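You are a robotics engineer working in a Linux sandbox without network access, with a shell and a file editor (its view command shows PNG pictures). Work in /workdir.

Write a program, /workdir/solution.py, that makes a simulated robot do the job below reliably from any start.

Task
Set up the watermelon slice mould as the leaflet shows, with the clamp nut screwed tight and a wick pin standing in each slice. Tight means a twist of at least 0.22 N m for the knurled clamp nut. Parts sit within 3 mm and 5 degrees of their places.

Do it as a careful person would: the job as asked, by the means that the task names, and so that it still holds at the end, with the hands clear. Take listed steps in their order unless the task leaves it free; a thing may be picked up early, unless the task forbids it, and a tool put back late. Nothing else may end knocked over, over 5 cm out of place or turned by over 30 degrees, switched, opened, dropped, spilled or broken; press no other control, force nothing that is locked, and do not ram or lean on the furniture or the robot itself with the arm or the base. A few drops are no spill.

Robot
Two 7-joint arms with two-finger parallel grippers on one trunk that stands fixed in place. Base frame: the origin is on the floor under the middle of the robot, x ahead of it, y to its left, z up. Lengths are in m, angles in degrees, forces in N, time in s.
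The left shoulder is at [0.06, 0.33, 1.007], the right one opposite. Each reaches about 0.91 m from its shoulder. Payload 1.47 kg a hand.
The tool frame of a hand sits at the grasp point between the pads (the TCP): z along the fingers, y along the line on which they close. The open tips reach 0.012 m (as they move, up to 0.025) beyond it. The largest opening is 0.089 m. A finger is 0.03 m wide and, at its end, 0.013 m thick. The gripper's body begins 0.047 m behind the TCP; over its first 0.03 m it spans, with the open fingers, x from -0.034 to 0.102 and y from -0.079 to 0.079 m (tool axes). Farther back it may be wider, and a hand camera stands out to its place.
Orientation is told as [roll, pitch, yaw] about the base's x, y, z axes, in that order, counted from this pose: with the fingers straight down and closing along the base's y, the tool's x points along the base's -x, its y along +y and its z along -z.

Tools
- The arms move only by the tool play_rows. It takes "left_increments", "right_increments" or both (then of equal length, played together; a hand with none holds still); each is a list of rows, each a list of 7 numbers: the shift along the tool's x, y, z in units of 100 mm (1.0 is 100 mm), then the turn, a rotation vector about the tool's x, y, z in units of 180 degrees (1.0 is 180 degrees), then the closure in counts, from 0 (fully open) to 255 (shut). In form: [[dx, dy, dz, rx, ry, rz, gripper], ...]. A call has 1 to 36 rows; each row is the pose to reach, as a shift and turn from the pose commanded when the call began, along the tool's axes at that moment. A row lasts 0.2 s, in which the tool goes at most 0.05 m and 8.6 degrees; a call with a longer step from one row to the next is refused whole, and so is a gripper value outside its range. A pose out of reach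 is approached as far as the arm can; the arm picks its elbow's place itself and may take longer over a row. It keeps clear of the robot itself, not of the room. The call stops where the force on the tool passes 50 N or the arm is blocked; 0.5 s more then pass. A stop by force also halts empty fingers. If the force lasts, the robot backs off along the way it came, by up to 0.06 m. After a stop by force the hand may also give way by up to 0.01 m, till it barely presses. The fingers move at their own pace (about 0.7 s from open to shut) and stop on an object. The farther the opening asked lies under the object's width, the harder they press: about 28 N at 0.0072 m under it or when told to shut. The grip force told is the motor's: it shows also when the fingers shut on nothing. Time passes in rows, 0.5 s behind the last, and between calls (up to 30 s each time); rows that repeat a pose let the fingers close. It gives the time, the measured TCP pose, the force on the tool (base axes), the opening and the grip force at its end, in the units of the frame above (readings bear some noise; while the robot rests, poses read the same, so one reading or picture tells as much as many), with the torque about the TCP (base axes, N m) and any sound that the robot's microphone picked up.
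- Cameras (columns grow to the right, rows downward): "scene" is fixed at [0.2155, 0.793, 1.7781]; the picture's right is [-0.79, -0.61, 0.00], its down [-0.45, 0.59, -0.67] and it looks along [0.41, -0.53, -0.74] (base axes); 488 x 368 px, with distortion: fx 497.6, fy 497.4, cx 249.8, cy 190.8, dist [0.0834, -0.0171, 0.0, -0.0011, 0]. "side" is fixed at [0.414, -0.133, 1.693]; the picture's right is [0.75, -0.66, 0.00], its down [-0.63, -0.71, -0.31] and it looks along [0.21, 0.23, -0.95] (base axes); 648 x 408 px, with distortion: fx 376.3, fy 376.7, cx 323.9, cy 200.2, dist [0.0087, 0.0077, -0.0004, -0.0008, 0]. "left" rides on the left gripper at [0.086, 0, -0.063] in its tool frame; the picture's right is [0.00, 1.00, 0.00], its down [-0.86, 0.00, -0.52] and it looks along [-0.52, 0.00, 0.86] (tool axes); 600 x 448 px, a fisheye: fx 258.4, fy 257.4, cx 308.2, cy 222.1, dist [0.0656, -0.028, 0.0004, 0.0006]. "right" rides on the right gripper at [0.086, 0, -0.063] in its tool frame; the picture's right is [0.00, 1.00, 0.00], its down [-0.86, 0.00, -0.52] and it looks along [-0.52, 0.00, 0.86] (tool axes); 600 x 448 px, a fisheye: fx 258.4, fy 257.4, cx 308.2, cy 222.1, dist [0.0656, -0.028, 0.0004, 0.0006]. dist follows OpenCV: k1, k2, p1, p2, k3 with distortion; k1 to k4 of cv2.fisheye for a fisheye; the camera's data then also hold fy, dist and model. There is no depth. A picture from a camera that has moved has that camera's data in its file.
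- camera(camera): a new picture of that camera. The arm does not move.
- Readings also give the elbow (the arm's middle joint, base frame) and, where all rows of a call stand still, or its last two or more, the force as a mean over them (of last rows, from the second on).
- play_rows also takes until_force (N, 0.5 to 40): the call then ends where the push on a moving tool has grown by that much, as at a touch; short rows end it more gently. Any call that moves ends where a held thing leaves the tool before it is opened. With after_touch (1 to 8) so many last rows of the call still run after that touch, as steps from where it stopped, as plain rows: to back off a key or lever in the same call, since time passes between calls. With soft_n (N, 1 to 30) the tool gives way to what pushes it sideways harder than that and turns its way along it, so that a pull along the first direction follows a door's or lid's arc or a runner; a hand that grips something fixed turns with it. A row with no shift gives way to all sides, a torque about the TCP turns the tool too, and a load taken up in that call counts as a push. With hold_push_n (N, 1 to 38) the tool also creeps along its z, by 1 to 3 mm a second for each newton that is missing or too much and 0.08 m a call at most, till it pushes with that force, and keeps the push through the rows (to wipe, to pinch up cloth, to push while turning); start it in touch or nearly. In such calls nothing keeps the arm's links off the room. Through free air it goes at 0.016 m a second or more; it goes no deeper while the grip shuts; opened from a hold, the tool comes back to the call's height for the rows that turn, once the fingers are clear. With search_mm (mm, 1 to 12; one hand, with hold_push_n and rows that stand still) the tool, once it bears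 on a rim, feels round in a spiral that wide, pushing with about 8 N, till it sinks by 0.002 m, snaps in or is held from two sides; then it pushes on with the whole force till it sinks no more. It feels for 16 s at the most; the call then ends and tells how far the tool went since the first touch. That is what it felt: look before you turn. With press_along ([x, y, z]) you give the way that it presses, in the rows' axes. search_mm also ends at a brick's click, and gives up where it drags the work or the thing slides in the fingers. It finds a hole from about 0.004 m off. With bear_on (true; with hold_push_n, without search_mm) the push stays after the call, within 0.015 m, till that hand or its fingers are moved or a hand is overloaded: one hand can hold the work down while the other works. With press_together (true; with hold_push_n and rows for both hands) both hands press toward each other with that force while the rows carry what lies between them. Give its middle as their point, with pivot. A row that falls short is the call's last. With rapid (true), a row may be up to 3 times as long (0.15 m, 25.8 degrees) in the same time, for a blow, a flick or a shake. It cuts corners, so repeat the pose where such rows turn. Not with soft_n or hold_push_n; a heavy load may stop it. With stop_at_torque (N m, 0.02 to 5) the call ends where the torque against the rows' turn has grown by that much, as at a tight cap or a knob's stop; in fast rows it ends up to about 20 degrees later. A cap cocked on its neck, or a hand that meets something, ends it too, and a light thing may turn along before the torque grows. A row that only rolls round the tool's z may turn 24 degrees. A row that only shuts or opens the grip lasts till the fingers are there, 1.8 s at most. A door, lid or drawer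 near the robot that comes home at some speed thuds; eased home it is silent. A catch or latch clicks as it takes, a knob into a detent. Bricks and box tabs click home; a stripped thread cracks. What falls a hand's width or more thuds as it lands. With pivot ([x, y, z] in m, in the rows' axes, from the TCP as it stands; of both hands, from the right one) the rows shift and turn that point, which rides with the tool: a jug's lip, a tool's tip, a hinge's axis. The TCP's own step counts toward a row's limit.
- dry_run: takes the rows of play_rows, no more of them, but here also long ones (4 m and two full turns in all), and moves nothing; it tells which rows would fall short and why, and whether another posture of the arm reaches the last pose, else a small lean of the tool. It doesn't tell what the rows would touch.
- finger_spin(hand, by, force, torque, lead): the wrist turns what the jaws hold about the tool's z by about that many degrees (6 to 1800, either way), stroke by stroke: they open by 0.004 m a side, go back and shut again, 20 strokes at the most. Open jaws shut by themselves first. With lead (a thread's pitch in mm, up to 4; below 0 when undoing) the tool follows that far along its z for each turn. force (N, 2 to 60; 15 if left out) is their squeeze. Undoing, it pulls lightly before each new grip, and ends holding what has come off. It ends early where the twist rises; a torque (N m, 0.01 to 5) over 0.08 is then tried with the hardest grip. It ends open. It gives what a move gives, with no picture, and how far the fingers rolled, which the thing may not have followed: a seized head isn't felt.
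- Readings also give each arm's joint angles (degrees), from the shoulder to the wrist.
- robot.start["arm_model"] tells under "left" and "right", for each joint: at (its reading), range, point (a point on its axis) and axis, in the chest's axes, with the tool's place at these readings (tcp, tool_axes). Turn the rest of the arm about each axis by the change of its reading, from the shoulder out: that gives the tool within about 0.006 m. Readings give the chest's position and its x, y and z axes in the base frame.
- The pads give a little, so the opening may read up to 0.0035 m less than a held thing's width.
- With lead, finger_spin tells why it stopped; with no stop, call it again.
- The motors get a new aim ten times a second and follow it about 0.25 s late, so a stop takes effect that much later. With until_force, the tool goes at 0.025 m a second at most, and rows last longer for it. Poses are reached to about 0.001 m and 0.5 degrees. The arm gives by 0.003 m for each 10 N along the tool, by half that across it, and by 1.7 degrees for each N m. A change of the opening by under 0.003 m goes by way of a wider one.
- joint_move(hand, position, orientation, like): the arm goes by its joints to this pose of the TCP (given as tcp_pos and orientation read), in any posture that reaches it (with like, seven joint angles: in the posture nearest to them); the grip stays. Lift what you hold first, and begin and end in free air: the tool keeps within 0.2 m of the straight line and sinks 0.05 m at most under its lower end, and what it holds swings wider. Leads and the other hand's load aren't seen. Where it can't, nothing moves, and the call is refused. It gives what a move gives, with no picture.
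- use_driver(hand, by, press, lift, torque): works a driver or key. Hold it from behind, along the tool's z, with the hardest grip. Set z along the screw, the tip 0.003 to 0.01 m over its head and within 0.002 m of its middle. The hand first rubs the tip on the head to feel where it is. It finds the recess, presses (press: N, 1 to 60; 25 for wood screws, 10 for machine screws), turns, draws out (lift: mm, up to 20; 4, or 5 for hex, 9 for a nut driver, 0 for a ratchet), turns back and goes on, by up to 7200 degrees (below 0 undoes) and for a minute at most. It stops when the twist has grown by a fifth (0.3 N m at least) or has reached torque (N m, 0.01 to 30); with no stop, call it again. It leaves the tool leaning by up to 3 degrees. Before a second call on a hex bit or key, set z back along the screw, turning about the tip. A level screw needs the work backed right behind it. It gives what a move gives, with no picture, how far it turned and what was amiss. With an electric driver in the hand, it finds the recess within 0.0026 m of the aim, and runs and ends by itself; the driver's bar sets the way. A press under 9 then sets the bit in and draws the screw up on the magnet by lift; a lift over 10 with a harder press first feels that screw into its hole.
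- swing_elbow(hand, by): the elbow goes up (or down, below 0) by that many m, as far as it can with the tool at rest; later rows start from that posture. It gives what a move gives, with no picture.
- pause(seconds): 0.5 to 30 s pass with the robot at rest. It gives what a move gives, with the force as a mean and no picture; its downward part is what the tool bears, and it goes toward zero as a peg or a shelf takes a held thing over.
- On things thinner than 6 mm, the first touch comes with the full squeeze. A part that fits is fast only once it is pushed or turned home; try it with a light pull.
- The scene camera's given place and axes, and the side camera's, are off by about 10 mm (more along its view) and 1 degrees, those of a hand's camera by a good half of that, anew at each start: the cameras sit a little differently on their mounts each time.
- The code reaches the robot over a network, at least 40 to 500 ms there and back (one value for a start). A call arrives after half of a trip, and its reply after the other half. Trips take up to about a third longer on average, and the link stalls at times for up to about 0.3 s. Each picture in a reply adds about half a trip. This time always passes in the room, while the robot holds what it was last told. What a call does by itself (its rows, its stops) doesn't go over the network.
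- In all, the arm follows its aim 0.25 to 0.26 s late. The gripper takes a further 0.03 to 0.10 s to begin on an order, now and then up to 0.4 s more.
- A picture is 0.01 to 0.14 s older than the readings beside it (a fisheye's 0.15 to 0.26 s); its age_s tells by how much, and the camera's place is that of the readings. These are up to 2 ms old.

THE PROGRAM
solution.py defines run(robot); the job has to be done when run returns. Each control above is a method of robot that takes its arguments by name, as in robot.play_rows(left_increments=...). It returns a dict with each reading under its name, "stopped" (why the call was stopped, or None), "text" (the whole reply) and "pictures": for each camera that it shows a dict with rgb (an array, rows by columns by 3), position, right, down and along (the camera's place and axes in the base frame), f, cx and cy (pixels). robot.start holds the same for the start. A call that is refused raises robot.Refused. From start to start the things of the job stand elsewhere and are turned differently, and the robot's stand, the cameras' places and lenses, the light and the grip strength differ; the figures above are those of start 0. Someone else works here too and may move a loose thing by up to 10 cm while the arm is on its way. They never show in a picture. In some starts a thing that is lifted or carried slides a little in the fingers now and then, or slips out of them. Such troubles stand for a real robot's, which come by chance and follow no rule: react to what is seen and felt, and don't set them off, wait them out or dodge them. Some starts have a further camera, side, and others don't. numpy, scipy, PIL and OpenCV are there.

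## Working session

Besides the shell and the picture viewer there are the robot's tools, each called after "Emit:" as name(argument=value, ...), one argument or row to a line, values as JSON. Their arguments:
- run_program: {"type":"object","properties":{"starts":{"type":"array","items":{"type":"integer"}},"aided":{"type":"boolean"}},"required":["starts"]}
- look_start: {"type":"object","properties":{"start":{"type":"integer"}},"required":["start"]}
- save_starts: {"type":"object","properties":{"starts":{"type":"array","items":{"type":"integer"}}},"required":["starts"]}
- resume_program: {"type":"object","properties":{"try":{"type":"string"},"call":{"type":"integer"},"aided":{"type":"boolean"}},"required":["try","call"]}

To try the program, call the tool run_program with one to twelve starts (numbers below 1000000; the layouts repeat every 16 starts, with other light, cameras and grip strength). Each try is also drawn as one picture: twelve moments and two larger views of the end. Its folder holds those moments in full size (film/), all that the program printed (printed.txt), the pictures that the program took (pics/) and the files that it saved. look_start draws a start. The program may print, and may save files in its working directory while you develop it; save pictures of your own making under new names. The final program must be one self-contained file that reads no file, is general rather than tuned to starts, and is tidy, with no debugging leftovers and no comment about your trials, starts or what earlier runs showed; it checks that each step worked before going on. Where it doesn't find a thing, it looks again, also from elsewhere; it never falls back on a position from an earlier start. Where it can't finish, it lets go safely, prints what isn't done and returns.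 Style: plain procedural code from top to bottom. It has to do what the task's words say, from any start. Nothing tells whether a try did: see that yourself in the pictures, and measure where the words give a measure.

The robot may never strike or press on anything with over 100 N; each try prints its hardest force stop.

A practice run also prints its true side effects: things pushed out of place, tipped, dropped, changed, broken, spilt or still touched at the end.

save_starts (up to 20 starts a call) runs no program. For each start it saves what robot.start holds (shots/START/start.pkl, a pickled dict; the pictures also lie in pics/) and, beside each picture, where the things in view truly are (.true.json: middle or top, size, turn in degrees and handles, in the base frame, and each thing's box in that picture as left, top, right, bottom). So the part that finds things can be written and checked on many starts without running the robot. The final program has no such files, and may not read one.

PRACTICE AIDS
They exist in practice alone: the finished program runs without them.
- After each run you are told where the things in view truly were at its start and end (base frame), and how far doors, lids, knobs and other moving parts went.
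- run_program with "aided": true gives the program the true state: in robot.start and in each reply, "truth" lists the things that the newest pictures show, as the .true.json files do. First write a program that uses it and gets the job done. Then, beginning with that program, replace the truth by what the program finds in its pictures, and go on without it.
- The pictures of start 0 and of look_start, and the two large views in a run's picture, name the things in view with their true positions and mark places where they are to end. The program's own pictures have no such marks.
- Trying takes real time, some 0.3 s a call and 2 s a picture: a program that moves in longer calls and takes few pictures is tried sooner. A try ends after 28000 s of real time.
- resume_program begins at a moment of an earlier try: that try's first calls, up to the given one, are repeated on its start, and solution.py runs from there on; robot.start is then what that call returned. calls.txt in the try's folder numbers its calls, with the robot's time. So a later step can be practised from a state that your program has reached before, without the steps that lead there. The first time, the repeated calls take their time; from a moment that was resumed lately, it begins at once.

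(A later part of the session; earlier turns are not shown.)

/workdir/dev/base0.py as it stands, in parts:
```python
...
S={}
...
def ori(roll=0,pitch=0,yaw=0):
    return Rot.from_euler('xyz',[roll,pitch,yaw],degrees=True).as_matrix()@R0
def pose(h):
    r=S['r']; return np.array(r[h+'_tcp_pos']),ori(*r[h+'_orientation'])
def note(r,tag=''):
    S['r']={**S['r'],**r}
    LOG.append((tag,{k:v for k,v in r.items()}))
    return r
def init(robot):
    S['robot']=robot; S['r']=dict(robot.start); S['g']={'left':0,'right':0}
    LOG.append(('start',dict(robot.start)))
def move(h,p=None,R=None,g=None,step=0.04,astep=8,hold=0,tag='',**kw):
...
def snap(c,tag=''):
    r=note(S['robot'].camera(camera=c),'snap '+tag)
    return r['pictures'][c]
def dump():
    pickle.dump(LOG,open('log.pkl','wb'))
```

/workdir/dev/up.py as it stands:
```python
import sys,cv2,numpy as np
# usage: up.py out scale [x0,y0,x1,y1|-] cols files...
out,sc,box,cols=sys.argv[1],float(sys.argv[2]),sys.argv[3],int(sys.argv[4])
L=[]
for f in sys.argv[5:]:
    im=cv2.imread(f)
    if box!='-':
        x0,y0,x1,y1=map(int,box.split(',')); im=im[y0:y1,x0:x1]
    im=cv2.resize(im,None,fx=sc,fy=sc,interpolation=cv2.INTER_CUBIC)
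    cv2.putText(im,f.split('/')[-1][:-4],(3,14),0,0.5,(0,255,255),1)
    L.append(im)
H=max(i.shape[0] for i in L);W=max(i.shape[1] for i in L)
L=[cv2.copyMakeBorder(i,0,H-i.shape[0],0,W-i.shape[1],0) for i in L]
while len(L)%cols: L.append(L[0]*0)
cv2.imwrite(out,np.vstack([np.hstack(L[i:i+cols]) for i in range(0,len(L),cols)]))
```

View /workdir/v/a.png

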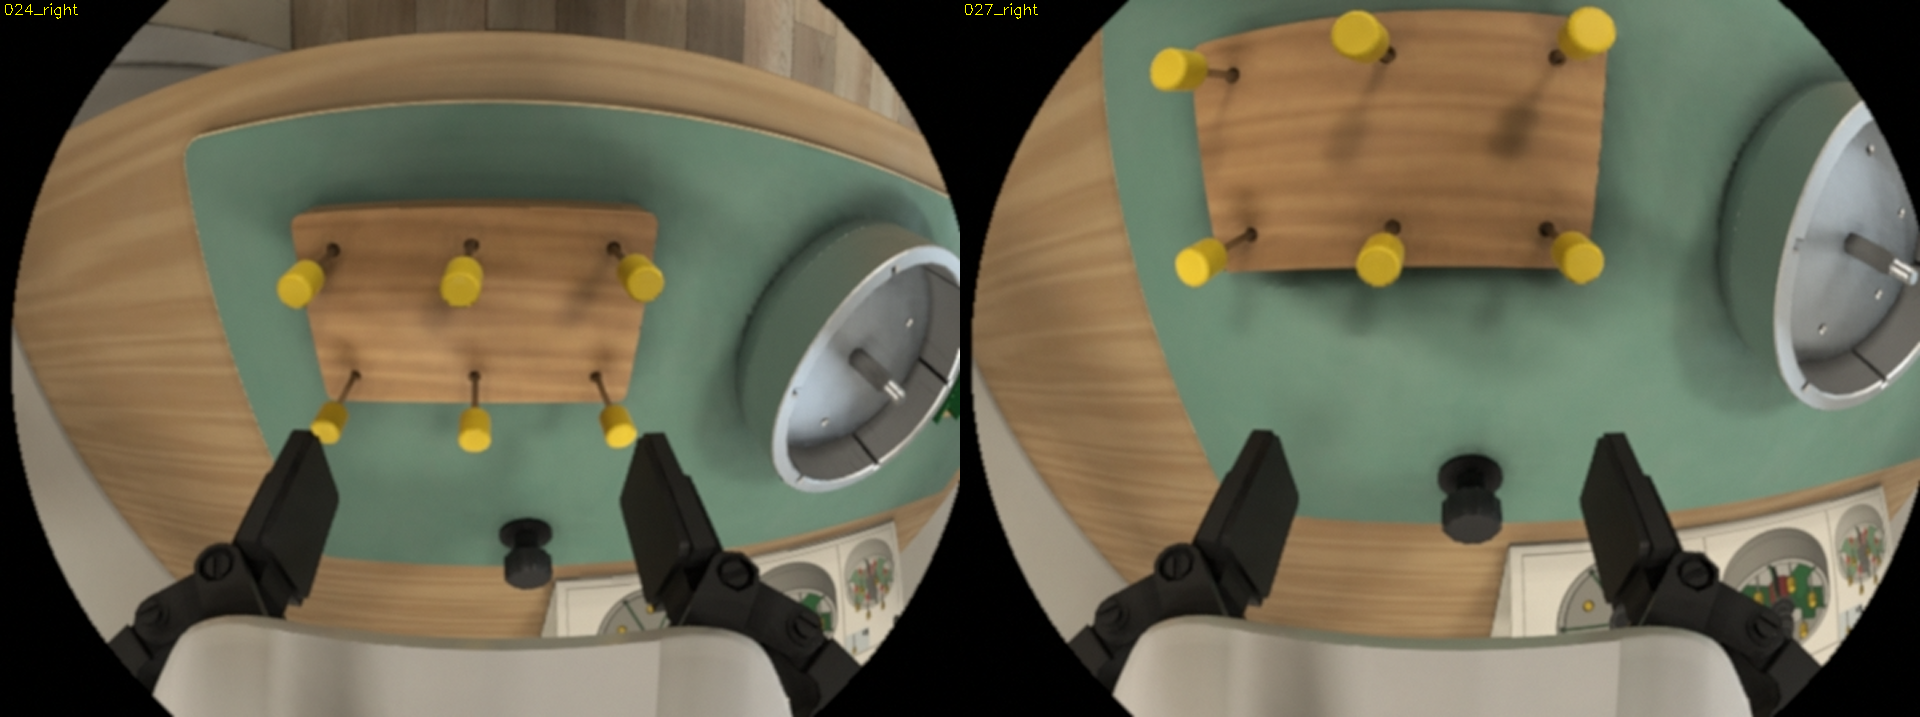

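View /workdir/v/b.png

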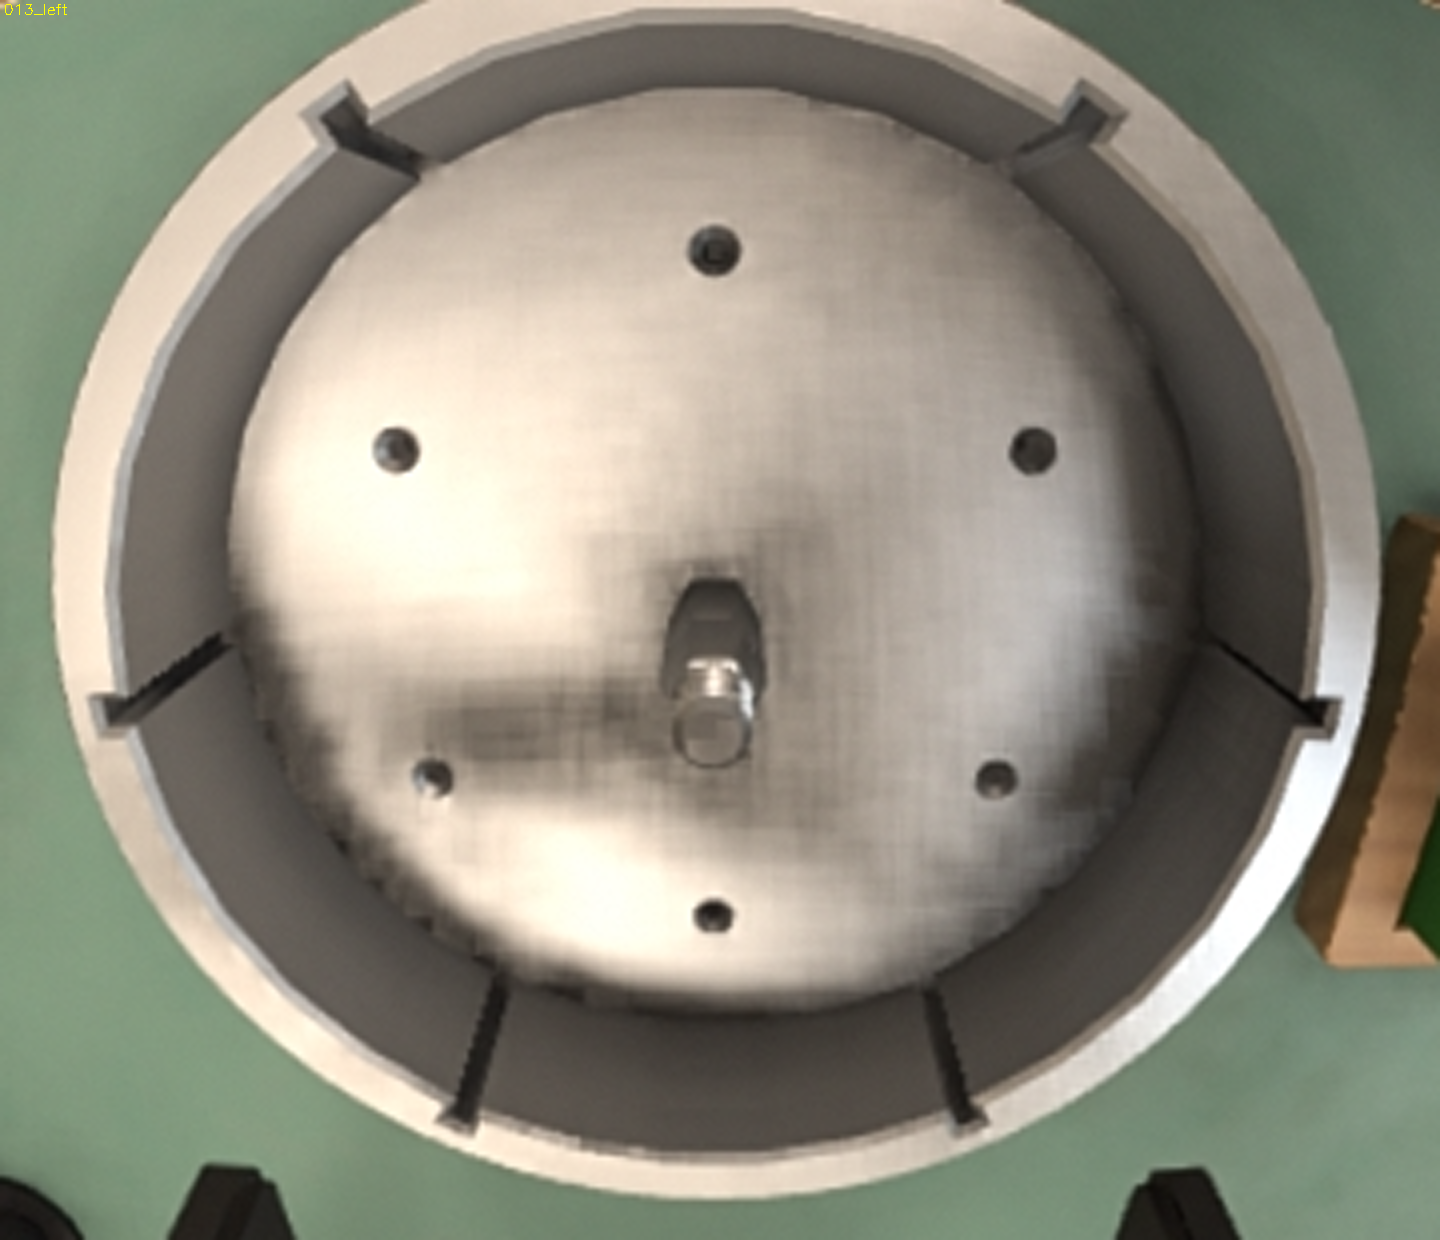

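```bash
cd /workdir; python3 - <<'E'
import pickle,numpy as np
from scipy.spatial.transform import Rotation as Rot
np.set_printoptions(precision=4,suppress=True,linewidth=200)
L=pickle.load(open('/workdir/runs/003_start0/log.pkl','rb'))
R0=np.diag([-1.,1,-1])
print({k:v for k,v in L[3][1].items() if k not in('pictures','truth')})
last={}
for tag,r in L:
    last.update(r)
    for c,p in r.get('pictures',{}).items():
        if c in('left','right'):
            r=last
            R=Rot.from_euler('xyz',r[c+'_orientation'],degrees=True).as_matrix()@R0
            C=np.array([p['right'],p['down'],p['along']]).T
            print(tag,c,R.T@(np.array(p['position'])-r[c+'_tcp_pos']),(R.T@C).T.ravel(),p['age_s'],r[c+'_tcp_pos'],r[c+'_orientation'])
for s in range(16):
    r=pickle.load(open(f'shots/{s}/start.pkl','rb'))
    for c in('left','right'):
            p=r['pictures'][c]
            R=Rot.from_euler('xyz',r[c+'_orientation'],degrees=True).as_matrix()@R0
            C=np.array([p['right'],p['down'],p['along']]).T
            print(s,c,R.T@(np.array(p['position'])-r[c+'_tcp_pos']),(R.T@C).T.ravel())
E
python3 dev/up.py v/a.png 0.8 0,200,600,448 4 shots/{0,1,2,3,4,5,6,7}/pics/000_{left,right}.png
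```

```text
{'stopped': None, 'text': 'taken', 'taken': ''}
start right [ 0.0872 -0.0006 -0.062 ] [-0.0005  1.      0.0007 -0.8551 -0.0001 -0.5185 -0.5185 -0.0009  0.8551] 0.212 [0.3841, -0.0769, 1.0776] [0.0, 0.0, 0.0]
start left [ 0.0868 -0.0003 -0.0629] [-0.0007  1.      0.0004 -0.8552 -0.0004 -0.5183 -0.5183 -0.0008  0.8552] 0.195 [0.3838, 0.2585, 1.0961] [0.0, 0.0, 0.0]
snap leaflet left [ 0.0872 -0.0001 -0.063 ] [-0.0011  1.      0.0014 -0.854  -0.0002 -0.5203 -0.5203 -0.0018  0.854 ] 0.192 [0.7998, 0.2193, 1.0206] [-0.2, -24.8, 0.1]
snap leaflet left [ 0.0868 -0.0005 -0.0632] [-0.0005  1.      0.0012 -0.8555  0.0002 -0.5177 -0.5177 -0.0013  0.8555] 0.197 [0.8403, 0.22, 0.9879] [0.2, -22.8, -0.1]
snap leaflet left [ 0.0868 -0.0003 -0.0634] [-0.0009  1.      0.0006 -0.8546 -0.0005 -0.5194 -0.5194 -0.001   0.8546] 0.199 [0.84, 0.2182, 0.9855] [0.2, -22.6, -0.1]
snap pan left [ 0.0866 -0.0007 -0.0637] [-0.0025  1.      0.0023 -0.8559 -0.001  -0.517  -0.517  -0.0032  0.8559] 0.201 [0.6894, 0.0803, 0.8709] [0.2, -0.3, 0.2]
snap pan left [ 0.0866 -0.0001 -0.0633] [ 0.0002  1.      0.0007 -0.8543  0.0005 -0.5197 -0.5197 -0.0005  0.8543] 0.181 [0.7361, 0.0791, 0.8309] [-0.4, 0.1, -0.3]
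snap rack left [ 0.0868 -0.0006 -0.063 ] [ 0.0001  1.      0.0012 -0.855   0.0007 -0.5187 -0.5187 -0.0009  0.855 ] 0.199 [0.7202, 0.2994, 0.8292] [-0.1, -0.2, 0.1]
snap core left [ 0.0866 -0.0007 -0.0628] [-0.0017  1.      0.0007 -0.8557 -0.0012 -0.5176 -0.5176 -0.0016  0.8556] 0.18 [0.6601, 0.3556, 0.831] [0.3, 0.0, 0.1]
snap pins right [ 0.087  -0.0003 -0.0623] [-0.0007  1.      0.0007 -0.8542 -0.0003 -0.5199 -0.5199 -0.0009  0.8542] 0.189 [0.6799, -0.1312, 0.839] [0.0, 0.1, 0.0]
snap nut right [ 0.0869 -0.0007 -0.0617] [-0.0006  1.      0.0003 -0.8552 -0.0003 -0.5182 -0.5182 -0.0005  0.8552] 0.185 [0.7492, -0.1174, 0.8321] [0.0, -0.1, 0.0]
0 left [ 0.0868 -0.0003 -0.0629] [-0.0007  1.      0.0004 -0.8552 -0.0004 -0.5183 -0.5183 -0.0008  0.8552]
0 right [ 0.0872 -0.0006 -0.062 ] [-0.0005  1.      0.0007 -0.8551 -0.0001 -0.5185 -0.5185 -0.0009  0.8551]
1 left [ 0.0867 -0.0008 -0.063 ] [ 0.0006  1.     -0.0008 -0.8558  0.0001 -0.5174 -0.5174  0.001   0.8558]
1 right [ 0.0868 -0.0008 -0.0617] [ 0.0003  1.     -0.0009 -0.8561 -0.0002 -0.5169 -0.5169  0.0009  0.8561]
2 left [ 0.0857 -0.0002 -0.063 ] [-0.0004  1.      0.     -0.8558 -0.0003 -0.5174 -0.5174 -0.0002  0.8558]
2 right [ 0.0855 -0.0003 -0.0621] [-0.0011  1.      0.0006 -0.8561 -0.0006 -0.5168 -0.5168 -0.0012  0.8561]
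3 left [ 0.0861  0.0006 -0.0631] [ 0.0007  1.     -0.0001 -0.8557  0.0006 -0.5173 -0.5173  0.0005  0.8557]
3 right [ 0.0861  0.0014 -0.0617] [-0.0002  1.      0.0007 -0.8552  0.0001 -0.5183 -0.5183 -0.0007  0.8552]
4 left [ 0.087  -0.0006 -0.0631] [ 0.0004  1.      0.0008 -0.8549  0.0007 -0.5189 -0.5189 -0.0005  0.8549]
4 right [ 0.0872 -0.0005 -0.0614] [ 0.0003  1.      0.     -0.855   0.0002 -0.5186 -0.5186  0.0002  0.855 ]
5 left [ 0.0871 -0.0001 -0.063 ] [ 0.0007  1.     -0.0009 -0.8561  0.0001 -0.5169 -0.5169  0.0012  0.8561]
5 right [ 0.0875  0.0002 -0.0615] [ 0.0006  1.     -0.0011 -0.8564  0.     -0.5164 -0.5164  0.0012  0.8564]
6 left [ 0.0868  0.0006 -0.0629] [ 0.0004  1.     -0.0001 -0.8551  0.0003 -0.5184 -0.5184  0.0003  0.8551]
6 right [ 0.0867  0.001  -0.0616] [ 0.0002  1.     -0.0003 -0.8551  0.     -0.5185 -0.5185  0.0004  0.8551]
7 left [ 0.0864 -0.0007 -0.0631] [-0.0005  1.     -0.0007 -0.8559 -0.0008 -0.5173 -0.5173  0.0004  0.8559]
7 right [ 0.086  -0.0007 -0.0615] [-0.0007  1.     -0.0007 -0.8559 -0.001  -0.5171 -0.5171  0.0003  0.8559]
8 left [ 0.0866 -0.0007 -0.0631] [-0.0013  1.     -0.0007 -0.856  -0.0015 -0.517  -0.517   0.      0.856 ]
8 right [ 0.0867 -0.0009 -0.062 ] [-0.0011  1.     -0.0011 -0.8561 -0.0016 -0.5168 -0.5168  0.0004  0.8561]
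9 left [ 0.0853  0.0005 -0.0629] [-0.0012  1.      0.0008 -0.8559 -0.0007 -0.517  -0.517  -0.0014  0.8559]
9 right [ 0.0848  0.0007 -0.0613] [-0.001   1.      0.0013 -0.8558 -0.0001 -0.5171 -0.5171 -0.0016  0.8558]
10 left [ 0.0893 -0.0004 -0.0617] [ 0.0015  1.     -0.0008 -0.8553  0.0009 -0.518  -0.518   0.0014  0.8553]
10 right [ 0.087  -0.0005 -0.0618] [ 0.0016  1.     -0.0008 -0.8551  0.001  -0.5184 -0.5184  0.0016  0.8551]
11 left [ 0.0871  0.0003 -0.0631] [ 0.0003  1.      0.0002 -0.8561  0.0003 -0.5167 -0.5167  0.      0.8561]
11 right [ 0.0871  0.0002 -0.0621] [ 0.0002  1.      0.0002 -0.8562  0.0004 -0.5167 -0.5167 -0.0001  0.8562]
12 left [ 0.0872  0.0006 -0.0631] [ 0.0004  1.     -0.0001 -0.8557  0.0003 -0.5175 -0.5175  0.0002  0.8557]
12 right [ 0.0868  0.0004 -0.0614] [ 0.001   1.      0.     -0.8556  0.0008 -0.5176 -0.5176  0.0005  0.8556]
13 left [ 0.0859  0.0007 -0.063 ] [-0.0006  1.     -0.001  -0.8558 -0.001  -0.5173 -0.5173  0.0005  0.8558]
13 right [ 0.0857  0.0005 -0.0619] [-0.0005  1.     -0.0002 -0.8561 -0.0006 -0.5168 -0.5168 -0.0001  0.8561]
14 left [ 0.0865 -0.0007 -0.0631] [-0.0004  1.     -0.0007 -0.8556 -0.0006 -0.5176 -0.5176  0.0004  0.8556]
14 right [ 0.0866 -0.0008 -0.0617] [-0.0002  1.     -0.0005 -0.8554 -0.0005 -0.5179 -0.5179  0.0004  0.8554]
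15 left [ 0.0871 -0.0007 -0.0618] [-0.0001  1.     -0.0003 -0.8562 -0.0003 -0.5166 -0.5166  0.0003  0.8562]
15 right [ 0.0852 -0.0009 -0.0616] [ 0.0001  1.     -0.0001 -0.8562  0.     -0.5167 -0.5167  0.0001  0.8562]
```

View /workdir/v/a.png

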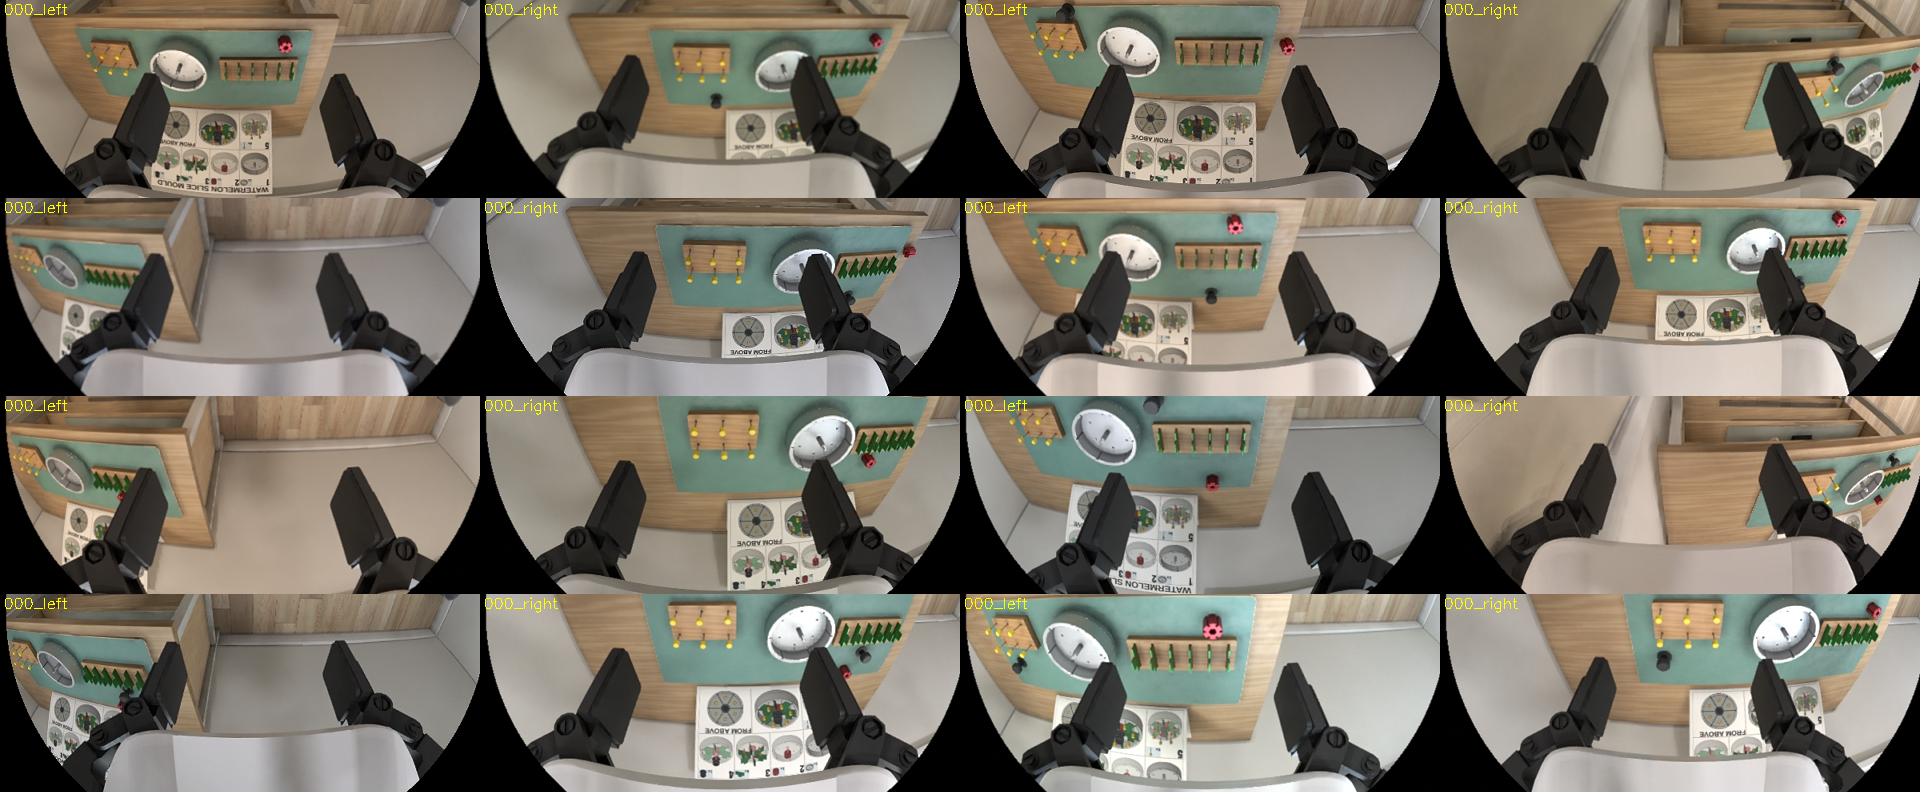

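Emit:
save_starts(
  starts=[16,17,18,19,34,50,1002,27,43,100,101,102,103,104,105,106,107,108,109,110],
)

```text
shots/16: start.pkl, pics/000_scene.true.json, pics/000_right.true.json, pics/000_left.true.json, pics/000_side.true.json
shots/17: start.pkl, pics/000_scene.true.json, pics/000_right.true.json, pics/000_left.true.json, pics/000_side.true.json
shots/18: start.pkl, pics/000_scene.true.json, pics/000_right.true.json, pics/000_left.true.json, pics/000_side.true.json
shots/19: start.pkl, pics/000_scene.true.json, pics/000_right.true.json, pics/000_left.true.json, pics/000_side.true.json
shots/34: start.pkl, pics/000_scene.true.json, pics/000_right.true.json, pics/000_left.true.json, pics/000_side.true.json
shots/50: start.pkl, pics/000_scene.true.json, pics/000_right.true.json, pics/000_left.true.json, pics/000_side.true.json
shots/1002: start.pkl, pics/000_scene.true.json, pics/000_right.true.json, pics/000_left.true.json, pics/000_side.true.json
shots/27: start.pkl, pics/000_scene.true.json, pics/000_right.true.json, pics/000_left.true.json, pics/000_side.true.json
shots/43: start.pkl, pics/000_scene.true.json, pics/000_right.true.json, pics/000_left.true.json, pics/000_side.true.json
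shots/100: start.pkl, pics/000_scene.true.json, pics/000_right.true.json, pics/000_left.true.json, pics/000_side.true.json
shots/101: start.pkl, pics/000_scene.true.json, pics/000_right.true.json, pics/000_left.true.json, pics/000_side.true.json
shots/102: start.pkl, pics/000_scene.true.json, pics/000_right.true.json, pics/000_left.true.json, pics/000_side.true.json
shots/103: start.pkl, pics/000_scene.true.json, pics/000_right.true.json, pics/000_left.true.json, pics/000_side.true.json
shots/104: start.pkl, pics/000_scene.true.json, pics/000_right.true.json, pics/000_left.true.json, pics/000_side.true.json
shots/105: start.pkl, pics/000_scene.true.json, pics/000_right.true.json, pics/000_left.true.json, pics/000_side.true.json
shots/106: start.pkl, pics/000_scene.true.json, pics/000_right.true.json, pics/000_left.true.json, pics/000_side.true.json
shots/107: start.pkl, pics/000_scene.true.json, pics/000_right.true.json, pics/000_left.true.json, pics/000_side.true.json
shots/108: start.pkl, pics/000_scene.true.json, pics/000_right.true.json, pics/000_left.true.json, pics/000_side.true.json
shots/109: start.pkl, pics/000_scene.true.json, pics/000_right.true.json, pics/000_left.true.json, pics/000_side.true.json
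shots/110: start.pkl, pics/000_scene.true.json, pics/000_right.true.json, pics/000_left.true.json, pics/000_side.true.json
```

```bash
cd /workdir; python3 - <<'E'
import pickle,json,glob,numpy as np,cv2
for s in [0,16,1,17,2,18,34,50,3,19,10,1002,11,27,43,4,100,101,102,103,104,105,106,107,108,109,110]:
    d=pickle.load(open(f'shots/{s}/start.pkl','rb'))
    T={}
    for f in glob.glob(f'shots/{s}/pics/*.true.json'):
        for t in json.load(open(f))['things']:
            T.setdefault(t['name'],[]).append(t)
    print(s,s%16,list(d['pictures']),d['left_tcp_pos'],[(T[n][0]['centre'],T[n][0]['yaw'],T[n][0]['tilt']) for n in ['grooved mould core','knurled clamp nut'] if n in T],min(t['centre'] for t in T['mould divider']),d['pictures']['left']['f'],d['pictures']['scene']['f'])
E
```

```text
0 0 ['scene', 'right', 'left', 'side'] [0.3838, 0.2585, 1.0961] [([0.609, 0.356, 0.755], 53.0, 0), ([0.842, -0.103, 0.758], 138.0, 0)] [0.705, 0.205, 0.763] 258.4 497.6
16 0 ['scene', 'right', 'left', 'side'] [0.3895, 0.2502, 1.0951] [([0.609, 0.356, 0.755], 53.0, 0), ([0.842, -0.103, 0.758], 138.0, 0)] [0.705, 0.205, 0.763] 258.4 402.8
1 1 ['scene', 'right', 'left', 'side'] [0.4099, 0.215, 1.0708] [([0.64, 0.418, 0.746], -90.0, 0), ([0.539, -0.13, 0.758], -13.0, 0)] [0.655, 0.155, 0.763] 258.4 497.6
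17 1 ['scene', 'right', 'left', 'side'] [0.3851, 0.2568, 1.0962] [([0.64, 0.418, 0.746], -90.0, 0), ([0.539, -0.13, 0.758], -13.0, 0)] [0.655, 0.155, 0.763] 258.4 440.4
2 2 ['scene', 'right', 'left', 'side'] [0.3499, 0.6064, 1.0517] [([0.673, 0.364, 0.747], 0.0, 90), ([0.853, 0.194, 0.758], 31.0, 0)] [0.705, 0.105, 0.763] 258.4 497.6
18 2 ['scene', 'right', 'left', 'side'] [0.4196, 0.1948, 1.0744] [([0.673, 0.364, 0.747], 0.0, 90), ([0.853, 0.194, 0.758], 31.0, 0)] [0.705, 0.105, 0.763] 258.4 497.6
34 2 ['scene', 'right', 'left', 'side'] [0.3499, 0.6064, 1.0932] [([0.673, 0.364, 0.747], 0.0, 90), ([0.853, 0.194, 0.758], 31.0, 0)] [0.705, 0.105, 0.763] 258.4 497.6
50 2 ['scene', 'right', 'left', 'side'] [0.3497, 0.6065, 1.0463] [([0.673, 0.364, 0.747], 0.0, 90), ([0.853, 0.194, 0.758], 31.0, 0)] [0.705, 0.105, 0.763] 258.4 497.6
3 3 ['scene', 'right', 'left', 'side'] [0.3825, 0.2601, 1.0644] [([0.551, 0.327, 0.755], 95.0, 0), ([0.808, 0.281, 0.758], -6.0, 0)] [0.655, 0.205, 0.763] 258.4 413.3
19 3 ['scene', 'right', 'left', 'side'] [0.5034, 0.3357, 0.986] [([0.551, 0.327, 0.755], 95.0, 0), ([0.808, 0.281, 0.758], -6.0, 0)] [0.655, 0.205, 0.763] 258.4 409.0
10 10 ['scene', 'right', 'left', 'side'] [0.4887, 0.0948, 1.0171] [([0.753, -0.024, 0.755], 86.0, 0), ([0.54, -0.319, 0.758], 151.0, 0)] [0.655, 0.055, 0.763] 258.4 470.0
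1002 10 ['scene', 'right', 'left', 'side'] [0.3796, 0.0964, 1.0954] [([0.753, -0.024, 0.755], 86.0, 0), ([0.54, -0.319, 0.758], 151.0, 0)] [0.655, 0.055, 0.763] 258.4 497.6
11 11 ['scene', 'right', 'left', 'side'] [0.3186, 0.6359, 1.0698] [([0.677, 0.305, 0.755], -18.0, 0), ([0.859, 0.178, 0.758], 153.0, 0)] [0.755, 0.205, 0.763] 258.4 497.6
27 11 ['scene', 'right', 'left', 'side'] [0.3841, 0.2585, 1.0957] [([0.677, 0.305, 0.755], -18.0, 0), ([0.859, 0.178, 0.758], 153.0, 0)] [0.755, 0.205, 0.763] 258.4 497.6
43 11 ['scene', 'right', 'left', 'side'] [0.388, 0.2519, 1.0946] [([0.677, 0.305, 0.755], -18.0, 0), ([0.859, 0.178, 0.758], 153.0, 0)] [0.755, 0.205, 0.763] 258.4 422.8
4 4 ['scene', 'right', 'left', 'side'] [0.3174, 0.6369, 1.0346] [([0.722, 0.264, 0.755], -125.0, 0), ([0.836, 0.206, 0.758], -82.0, 0)] [0.655, 0.205, 0.763] 258.4 497.6
100 4 ['scene', 'right', 'left', 'side'] [0.5505, 0.3238, 1.0048] [([0.722, 0.264, 0.755], -125.0, 0), ([0.836, 0.206, 0.758], -82.0, 0)] [0.655, 0.205, 0.763] 258.4 391.9
101 5 ['scene', 'right', 'left', 'side'] [0.3365, 0.6198, 0.9887] [([0.798, 0.27, 0.755], 30.0, 0), ([0.561, 0.151, 0.758], 170.0, 0)] [0.655, 0.155, 0.763] 258.4 497.6
102 6 ['scene', 'right', 'left', 'side'] [0.3404, 0.616, 1.0076] [([0.799, 0.214, 0.755], 121.0, 0), ([0.733, 0.254, 0.758], -106.0, 0)] [0.655, 0.155, 0.763] 258.4 497.6
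103 7 ['scene', 'right', 'left', 'side'] [0.3863, 0.2545, 1.0801] [([0.582, 0.354, 0.755], -149.0, 0), ([0.731, -0.192, 0.758], -143.0, 0)] [0.655, 0.205, 0.763] 258.4 394.4
104 8 ['scene', 'right', 'left', 'side'] [0.4667, 0.2146, 0.9989] [([0.721, 0.256, 0.755], -24.0, 0), ([0.777, -0.167, 0.758], -147.0, 0)] [0.655, 0.205, 0.763] 258.4 412.1
105 9 ['scene', 'right', 'left', 'side'] [0.4604, 0.2707, 1.0169] [([0.556, 0.34, 0.755], 129.0, 0), ([0.7, -0.223, 0.758], 179.0, 0)] [0.655, 0.205, 0.763] 258.4 386.8
106 10 ['scene', 'right', 'left', 'side'] [0.4835, 0.6251, 0.9913] [([0.753, -0.024, 0.755], 86.0, 0), ([0.54, -0.319, 0.758], 151.0, 0)] [0.655, 0.055, 0.763] 258.4 438.3
107 11 ['scene', 'right', 'left', 'side'] [0.3184, 0.6358, 1.0234] [([0.677, 0.305, 0.755], -18.0, 0), ([0.859, 0.178, 0.758], 153.0, 0)] [0.755, 0.205, 0.763] 258.4 497.6
108 12 ['scene', 'right', 'left', 'side'] [0.4084, 0.2175, 1.0529] [([0.778, -0.062, 0.755], -126.0, 0), ([0.535, -0.186, 0.758], 25.0, 0)] [0.655, 0.205, 0.763] 258.4 445.2
109 13 ['scene', 'right', 'left', 'side'] [0.3701, 0.278, 1.0963] [([0.578, 0.256, 0.755], 106.0, 0), ([0.784, -0.084, 0.758], -10.0, 0)] [0.655, 0.255, 0.763] 258.4 497.6
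110 14 ['scene', 'right', 'left', 'side'] [0.5064, 0.4099, 1.0663] [([0.725, 0.426, 0.755], 88.0, 0), ([0.695, -0.138, 0.758], 170.0, 0)] [0.655, 0.255, 0.763] 258.4 497.6
```

```bash
cd /workdir; cat > dev/e2.py <<'E'
CAMP=np.array([0.086,0,-0.063]); ALONG=np.array([-0.518,0,0.8554]); DOWN=np.array([-0.8554,0,-0.518])
def pause(t=0.5,tag='pause'):
    return note(S['robot'].pause(seconds=t),tag)
def err(h,p,R):
    q,Q=pose(h); return np.round((q-p)*1000,1),np.round(np.degrees(Rot.from_matrix(Q@R.T).as_rotvec()),2)
def run(robot):
    init(robot)
    C=np.array([0.635,0.08,0.75])
    for h,sg,ph in(('left',1,-23),('right',-1,35)):
        other='right' if h=='left' else 'left'
        if h=='left': move(other,[0.35,-0.35,1.05])
        else: move(other,[0.35,0.45,1.05])
        if h=='left': V=[(0,0,0,.17),(0,-15,20,.15),(15,0,50,.17),(0,0,90,.16),(-15,10,120,.17),(0,20,157,.15),(10,30,157,.19),(0,0,200,.16),(-20,0,250,.17),(0,0,290,.15),(0,0,200,.2),(0,0,110,.14),(0,0,20,.2)]
        else: V=[(0,0,0,.17),(0,-15,20,.15),(0,-10,-30,.17),(20,0,-60,.16),(10,20,-100,.17),(0,30,-145,.15),(0,35,-145,.19),(-20,20,-200,.16),(-20,0,-240,.17),(0,30,-145,.15),(10,-10,-20,.2)]
        for i,(ro,pi,ya,D) in enumerate(V):
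            R=ori(ro,pi,ya); d=ALONG-0.15*DOWN; d/=np.linalg.norm(d)
            p=C-R@(CAMP+D*d)
            r=move(h,p,R,tag='mv')
            print(h,i,np.round(p,3),'move',*err(h,p,R),r[h+'_joint angles'],[l for l in r['text'].split('\n') if 'reach' in l],r['stopped'])
            pause(); print('   pause',*err(h,p,R))
            if i%3==0:
                for k in range(2):
                    move(h,p,R,tag='corr'); print('   corr',*err(h,p,R))
                pause(); print('   pause',*err(h,p,R))
            snap(h,'cal')
        move(h,pose(h)[0]+[-0.1,0,0.1])
    dump()
E
cat dev/base0.py dev/e2.py > solution.py
```

```text
(no output)
```

Emit:
run_program(
  starts=[3],
)

```text
start 3: the program ran to its end; ended at 119 s after 103 calls; force stops 0; side effects: none; picture: runs/005_start3/film.png
truly, at the start (base frame, m): grooved mould core middle [0.551, 0.327, 0.755], turned 95.0 degrees; mould divider middle [0.655, 0.385, 0.763], turned 0.0 degrees; mould divider middle [0.655, 0.349, 0.763], turned 0.0 degrees; mould divider middle [0.655, 0.313, 0.763], turned 0.0 degrees; mould divider middle [0.655, 0.277, 0.763], turned 0.0 degrees; mould divider middle [0.655, 0.241, 0.763], turned 0.0 degrees; mould divider middle [0.655, 0.205, 0.763], turned 0.0 degrees; wick pin middle [0.584, -0.081, 0.769], turned 0.0 degrees; wick pin middle [0.586, -0.136, 0.769], turned 0.0 degrees; wick pin middle [0.585, -0.189, 0.769], turned 0.0 degrees; wick pin middle [0.645, -0.079, 0.769], turned 0.0 degrees; wick pin middle [0.645, -0.134, 0.769], turned 0.0 degrees; wick pin middle [0.644, -0.19, 0.769], turned 0.0 degrees; knurled clamp nut middle [0.808, 0.281, 0.758], turned -6.0 degrees; slice mould pan middle [0.635, 0.08, 0.768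], turned -90.0 degrees
truly, at the end (base frame, m): grooved mould core middle [0.551, 0.327, 0.755], turned 95.0 degrees; mould divider middle [0.655, 0.385, 0.763], turned 0.0 degrees; mould divider middle [0.655, 0.349, 0.763], turned 0.0 degrees; mould divider middle [0.655, 0.313, 0.763], turned 0.0 degrees; mould divider middle [0.655, 0.277, 0.763], turned 0.0 degrees; mould divider middle [0.655, 0.241, 0.763], turned 0.0 degrees; mould divider middle [0.655, 0.205, 0.763], turned 0.0 degrees; wick pin middle [0.584, -0.081, 0.769], turned 0.0 degrees; wick pin middle [0.586, -0.136, 0.769], turned 0.0 degrees; wick pin middle [0.585, -0.189, 0.769], turned 0.0 degrees; wick pin middle [0.645, -0.079, 0.769], turned 0.0 degrees; wick pin middle [0.645, -0.134, 0.769], turned 0.0 degrees; wick pin middle [0.644, -0.19, 0.769], turned 0.0 degrees; knurled clamp nut middle [0.808, 0.281, 0.758], turned -6.0 degrees; slice mould pan middle [0.635, 0.08, 0.768], turned -90.0 degrees; mould board middle [0.685, 0.08, 0.743], turned -90.0 degrees
-0.1 ]
right 0 [0.655 0.08  0.844] move [-296.1 -378.6  213.9] [-0.6   0.11 -1.  ] [33.5, -37.6, -19.4, 132.8, -12.3, 83.6, -159.6] [] stopped in row 1 (right hand): the arm was blocked (forearm on something outside); the commanded pose is now the measured one
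   pause [-296.1 -378.5  214. ] [-0.6   0.01 -1.  ]
   corr [-5.  -0.5 -2.8] [-0.1  0.   0. ]
   corr [-4.5  0.  -2.1] [ 0.  -0.2  0. ]
   pause [-4.5  0.  -2. ] [ 0.  -0.2  0. ]
right 1 [0.642 0.083 0.83 ] move [ 0.8 -0.   1.6] [0.09 0.03 0.13] [38.7, 46.6, -3.6, 76.2, -2.3, 42.9, -162.0] [] None
   pause [ 0.9 -0.1  1.5] [ 0.09  0.03 -0.07]
right 2 [0.638 0.078 0.846] move [ 0.6 -0.6 -0.5] [ 0.14  0.04 -0.08] [45.1, 54.7, -13.7, 57.4, 2.2, 64.8, -113.3] [] None
   pause [ 0.6 -0.6 -0.7] [0.05 0.09 0.1 ]
right 3 [0.622 0.044 0.83 ] move [1.  0.2 0.5] [-0.05  0.09  0.  ] [48.0, 37.8, -16.2, 95.8, 16.0, 28.4, -96.1] [] None
   pause [1.  0.2 0.5] [-0.19  0.12  0.2 ]
   corr [-1.2  0.4 -0.1] [-0.07 -0.27 -0.3 ]
   corr [ 0.8 -0.  -0. ] [0.45 0.03 0.3 ]
   pause [ 0.9 -0.   0.2] [ 0.41 -0.11  0.3 ]
right 4 [0.61  0.033 0.83 ] move [-0.2 -0.2  0.4] [-0.26  0.24 -0.23] [46.7, 34.8, -16.2, 100.2, 33.9, 28.9, -70.6] [] None
   pause [ 0.1 -0.1  0.2] [-0.38  0.16 -0.07]
right 5 [0.584 0.044 0.801] move [-0.6 -0.7 -0.5] [ 0.23  0.28 -0.2 ] [57.0, 35.9, -18.5, 110.2, 49.0, 8.2, -37.2] [] None
   pause [-0.4 -0.6 -0.3] [ 0.28  0.2  -0.1 ]
right 6 [0.574 0.037 0.835] move [-1.5 -0.4 -1. ] [-0.27 -0.19 -0.03] [54.4, 29.2, -13.4, 116.4, 52.5, 0.8, -42.7] [] None
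   pause [-0.6 -0.1 -0.1] [-0.27 -0.19 -0.03]
   corr [ 0.7  0.4 -0.2] [ 0.25 -0.07 -0.08]
   corr [-0.8  0.2 -0.2] [ 0.19  0.01 -0.09]
   pause [-0.6  0.2 -0.1] [ 0.19  0.01 -0.09]
right 7 [0.578 0.07  0.816] move [1.4 0.9 0.6] [-0.48  0.07  0.13] [78.4, 43.8, -42.1, 104.7, 52.6, 20.3, 21.0] [] None
   pause [1.2 0.5 0.5] [-0.6   0.    0.19]
right 8 [0.597 0.082 0.838] move [-0.8 -0.3 -0. ] [ 0.35  0.2  -0.1 ] [78.6, 50.2, -52.0, 92.4, 53.5, 41.2, 67.5] [] None
   pause [-1.  -0.1 -0.1] [ 0.35  0.2  -0.  ]
right 9 [0.584 0.044 0.801] move [ 0.1 -0.2 -0.2] [-0.08 -0.18 -0.  ] [59.9, 36.7, -21.6, 109.6, 52.7, 9.1, -39.8] [] None
   pause [ 0.3 -0.6 -0.2] [ 0.04 -0.21 -0.15]
   corr [-0.4  0.1 -0.3] [-0.1   0.3   0.25]
   corr [0.7 0.1 0.7] [ 0.04 -0.21 -0.25]
   pause [0.9 0.3 1.1] [ 0.04 -0.21 -0.15]
right 10 [0.617 0.064 0.869] move [-0.  -1.  -0.7] [0. 0. 0.] [45.3, 37.6, -12.2, 85.7, 6.8, 43.6, -128.8] [] None
   pause [-1.1 -0.1 -0.4] [ 0.  -0.   0.1]
```

```bash
cd /workdir; head -62 runs/005_start3/printed.txt; python3 dev/up.py v/a.png 0.66 - 5 $(ls runs/005_start3/pics/*_{left,right}.png | grep -v 000_)
```

```text
left 0 [0.655 0.08  0.844] move [-1.2 -1.1  0.9] [0.1 0.  0. ] [167.9, -56.5, -123.1, 75.4, -47.2, 72.5, -133.8] [] None
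   pause [-0.5 -0.5  0.6] [ 0.  -0.1  0. ]
   corr [ 0.8 -0.2  0.7] [ 0.  -0.1  0. ]
   corr [0.  0.4 0. ] [ 0.  -0.2  0. ]
   pause [-0.1  0.3 -0.4] [ 0.  -0.1  0. ]
left 1 [0.642 0.083 0.83 ] move [ 0.5  0.2 -0.5] [-0.16  0.15  0.17] [166.9, -45.9, -129.7, 94.1, -56.8, 55.5, -100.8] [] None
   pause [ 0.4 -0.4 -0.3] [-0.16  0.15  0.07]
left 2 [0.667 0.08  0.841] move [-7.6  1.2 -3.2] [-0.82 -4.9  -7.8 ] [175.1, -78.3, -95.3, 54.2, -80.1, 103.5, -88.7] ['left hand out of reach, approached as far as the arm can: row 5 (row 5: joint 1 at its end (1 is at the shoulder); short by 0.007 m and 9.0 degrees)'] None
   pause [-7.1  1.4 -2.7] [-0.75 -5.11 -7.8 ]
left 3 [0.635 0.104 0.835] move [0.2 0.7 0.9] [-0.1 -0.   0.3] [153.5, -80.6, -88.8, 82.9, -80.8, 92.3, -33.1] [] None
   pause [0.2 0.6 0.7] [-0.   0.1  0.2]
   corr [-0.5 -0.9 -0.6] [-0.   0.1  0.2]
   corr [0.2 0.7 0.7] [-0.1  0.1 -0.3]
   pause [0.2 0.6 0.6] [-0.1  0.1 -0.3]
left 4 [0.596 0.099 0.836] move [-0.4 -1.1 -0.1] [-0.16 -0.32  0.04] [140.0, -77.9, -89.4, 111.2, -95.7, 79.5, 14.4] [] None
   pause [-0.5 -1.3 -0.1] [-0.16 -0.32 -0.16]
left 5 [0.587 0.1   0.811] move [0.8 1.5 0.1] [0.2  0.24 0.63] [134.7, -83.7, -90.4, 115.7, -99.6, 74.0, 50.3] [] None
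   pause [ 0.4  0.4 -0.2] [0.29 0.2  0.47]
left 6 [0.582 0.124 0.839] move [-0.4  0.5 -0.2] [-0.2  -0.24 -0.15] [120.4, -90.8, -88.8, 125.2, -103.3, 62.4, 42.9] [] None
   pause [-0.   0.5 -0. ] [-0.2  -0.24 -0.15]
   corr [0.4 0.6 0.2] [ 0.16  0.37 -0.2 ]
   corr [ 0.3  0.1 -0.3] [-0.16 -0.15  0.35]
   pause [ 0.1 -0.1 -0.2] [-0.2  -0.24  0.35]
left 7 [0.612 0.072 0.835] move [-1.1  0.2  0.8] [ 0.25  0.2  -0.2 ] [155.7, -80.3, -88.7, 85.4, -80.4, 92.3, 81.2] [] None
   pause [-0.7  0.6  0.5] [ 0.25  0.2  -0.2 ]
left 8 [0.658 0.05  0.838] move [-21.5   8.5  -1.8] [ -6.37  -6.5  -21.89] [175.4, -80.5, -91.3, 54.2, -77.8, 105.3, 98.1] ['left hand out of reach, approached as far as the arm can: row 5 (row 5: joint 1 at its end (1 is at the shoulder); short by 0.009 m and 8.0 degrees)'] None
   pause [-21.4   8.6  -1.7] [ -6.38  -6.49 -21.99]
left 9 [0.645 0.054 0.825] move [-0.2 -1.1 -1. ] [-0.03  0.09  0.1 ] [163.7, -80.5, -92.1, 73.3, -80.2, 90.8, 167.0] [] None
   pause [ 0.6 -0.5 -1. ] [-0.07  0.19 -0.  ]
   corr [ 0.3 -0.1  0.3] [-0.07  0.19 -0.  ]
   corr [0.2 0.1 0.3] [ 0.04 -0.41  0.  ]
   pause [ 0.1 -0.   0.3] [ 0.01 -0.32  0.  ]
left 10 [0.627 0.077 0.872] move [-1.1  0.7  0.1] [-0.19 -0.07  0.1 ] [157.2, -79.3, -85.0, 80.6, -80.2, 96.5, 78.9] [] None
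   pause [-0.2  1.1  0.1] [-0.09 -0.03  0.4 ]
left 11 [0.624 0.11  0.816] move [-0.4 -1.  -0.1] [-0.07  0.19 -0.2 ] [151.1, -85.0, -86.7, 87.2, -85.0, 93.6, -11.6] [] None
   pause [-0.2 -0.9  0.2] [-0.07  0.19  0.  ]
left 12 [0.643 0.083 0.872] move [-0.3  0.7 -0.9] [ 0.13 -0.06 -0.2 ] [159.5, -82.4, -82.0, 75.7, -84.6, 99.7, -104.1] [] None
   pause [-0.5  0.4 -0.9] [ 0.13 -0.06 -0.1 ]
   corr [ 0.6 -0.3 -0.2] [ 0.13 -0.06 -0.1 ]
   corr [ 0.7 -0.2 -0.1] [ 0.13 -0.06 -0.1 ]
   pause [ 0.7 -0.2 -0.1] [ 0.13 -0.06 -0.1 ]
right 0 [0.655 0.08  0.844] move [-296.1 -378.6  213.9] [-0.6   0.11 -1.  ] [33.5, -37.6, -19.4, 132.8, -12.3, 83.6, -159.6] [] stopped in row 1 (right hand): the arm was blocked (forearm on something outside); the commanded pose is now the measured one
   pause [-296.1 -378.5  214. ] [-0.6   0.01 -1.  ]
   corr [-5.  -0.5 -2.8] [-0.1  0.   0. ]
   corr [-4.5  0.  -2.1] [ 0.  -0.2  0. ]
   pause [-4.5  0.  -2. ] [ 0.  -0.2  0. ]
right 1 [0.642 0.083 0.83 ] move [ 0.8 -0.   1.6] [0.09 0.03 0.13] [38.7, 46.6, -3.6, 76.2, -2.3, 42.9, -162.0] [] None
   pause [ 0.9 -0.1  1.5] [ 0.09  0.03 -0.07]
right 2 [0.638 0.078 0.846] move [ 0.6 -0.6 -0.5] [ 0.14  0.04 -0.08] [45.1, 54.7, -13.7, 57.4, 2.2, 64.8, -113.3] [] None
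   pause [ 0.6 -0.6 -0.7] [0.05 0.09 0.1 ]
right 3 [0.622 0.044 0.83 ] move [1.  0.2 0.5] [-0.05  0.09  0.  ] [48.0, 37.8, -16.2, 95.8, 16.0, 28.4, -96.1] [] None
   pause [1.  0.2 0.5] [-0.19  0.12  0.2 ]
   corr [-1.2  0.4 -0.1] [-0.07 -0.27 -0.3 ]
   corr [ 0.8 -0.  -0. ] [0.45 0.03 0.3 ]
   pause [ 0.9 -0.   0.2] [ 0.41 -0.11  0.3 ]
right 4 [0.61  0.033 0.83 ] move [-0.2 -0.2  0.4] [-0.26  0.24 -0.23] [46.7, 34.8, -16.2, 100.2, 33.9, 28.9, -70.6] [] None
   pause [ 0.1 -0.1  0.2] [-0.38  0.16 -0.07]
right 5 [0.584 0.044 0.801] move [-0.6 -0.7 -0.5] [ 0.23  0.28 -0.2 ] [57.0, 35.9, -18.5, 110.2, 49.0, 8.2, -37.2] [] None
   pause [-0.4 -0.6 -0.3] [ 0.28  0.2  -0.1 ]
right 6 [0.574 0.037 0.835] move [-1.5 -0.4 -1. ] [-0.27 -0.19 -0.03] [54.4, 29.2, -13.4, 116.4, 52.5, 0.8, -42.7] [] None
   pause [-0.6 -0.1 -0.1] [-0.27 -0.19 -0.03]
   corr [ 0.7  0.4 -0.2] [ 0.25 -0.07 -0.08]
```

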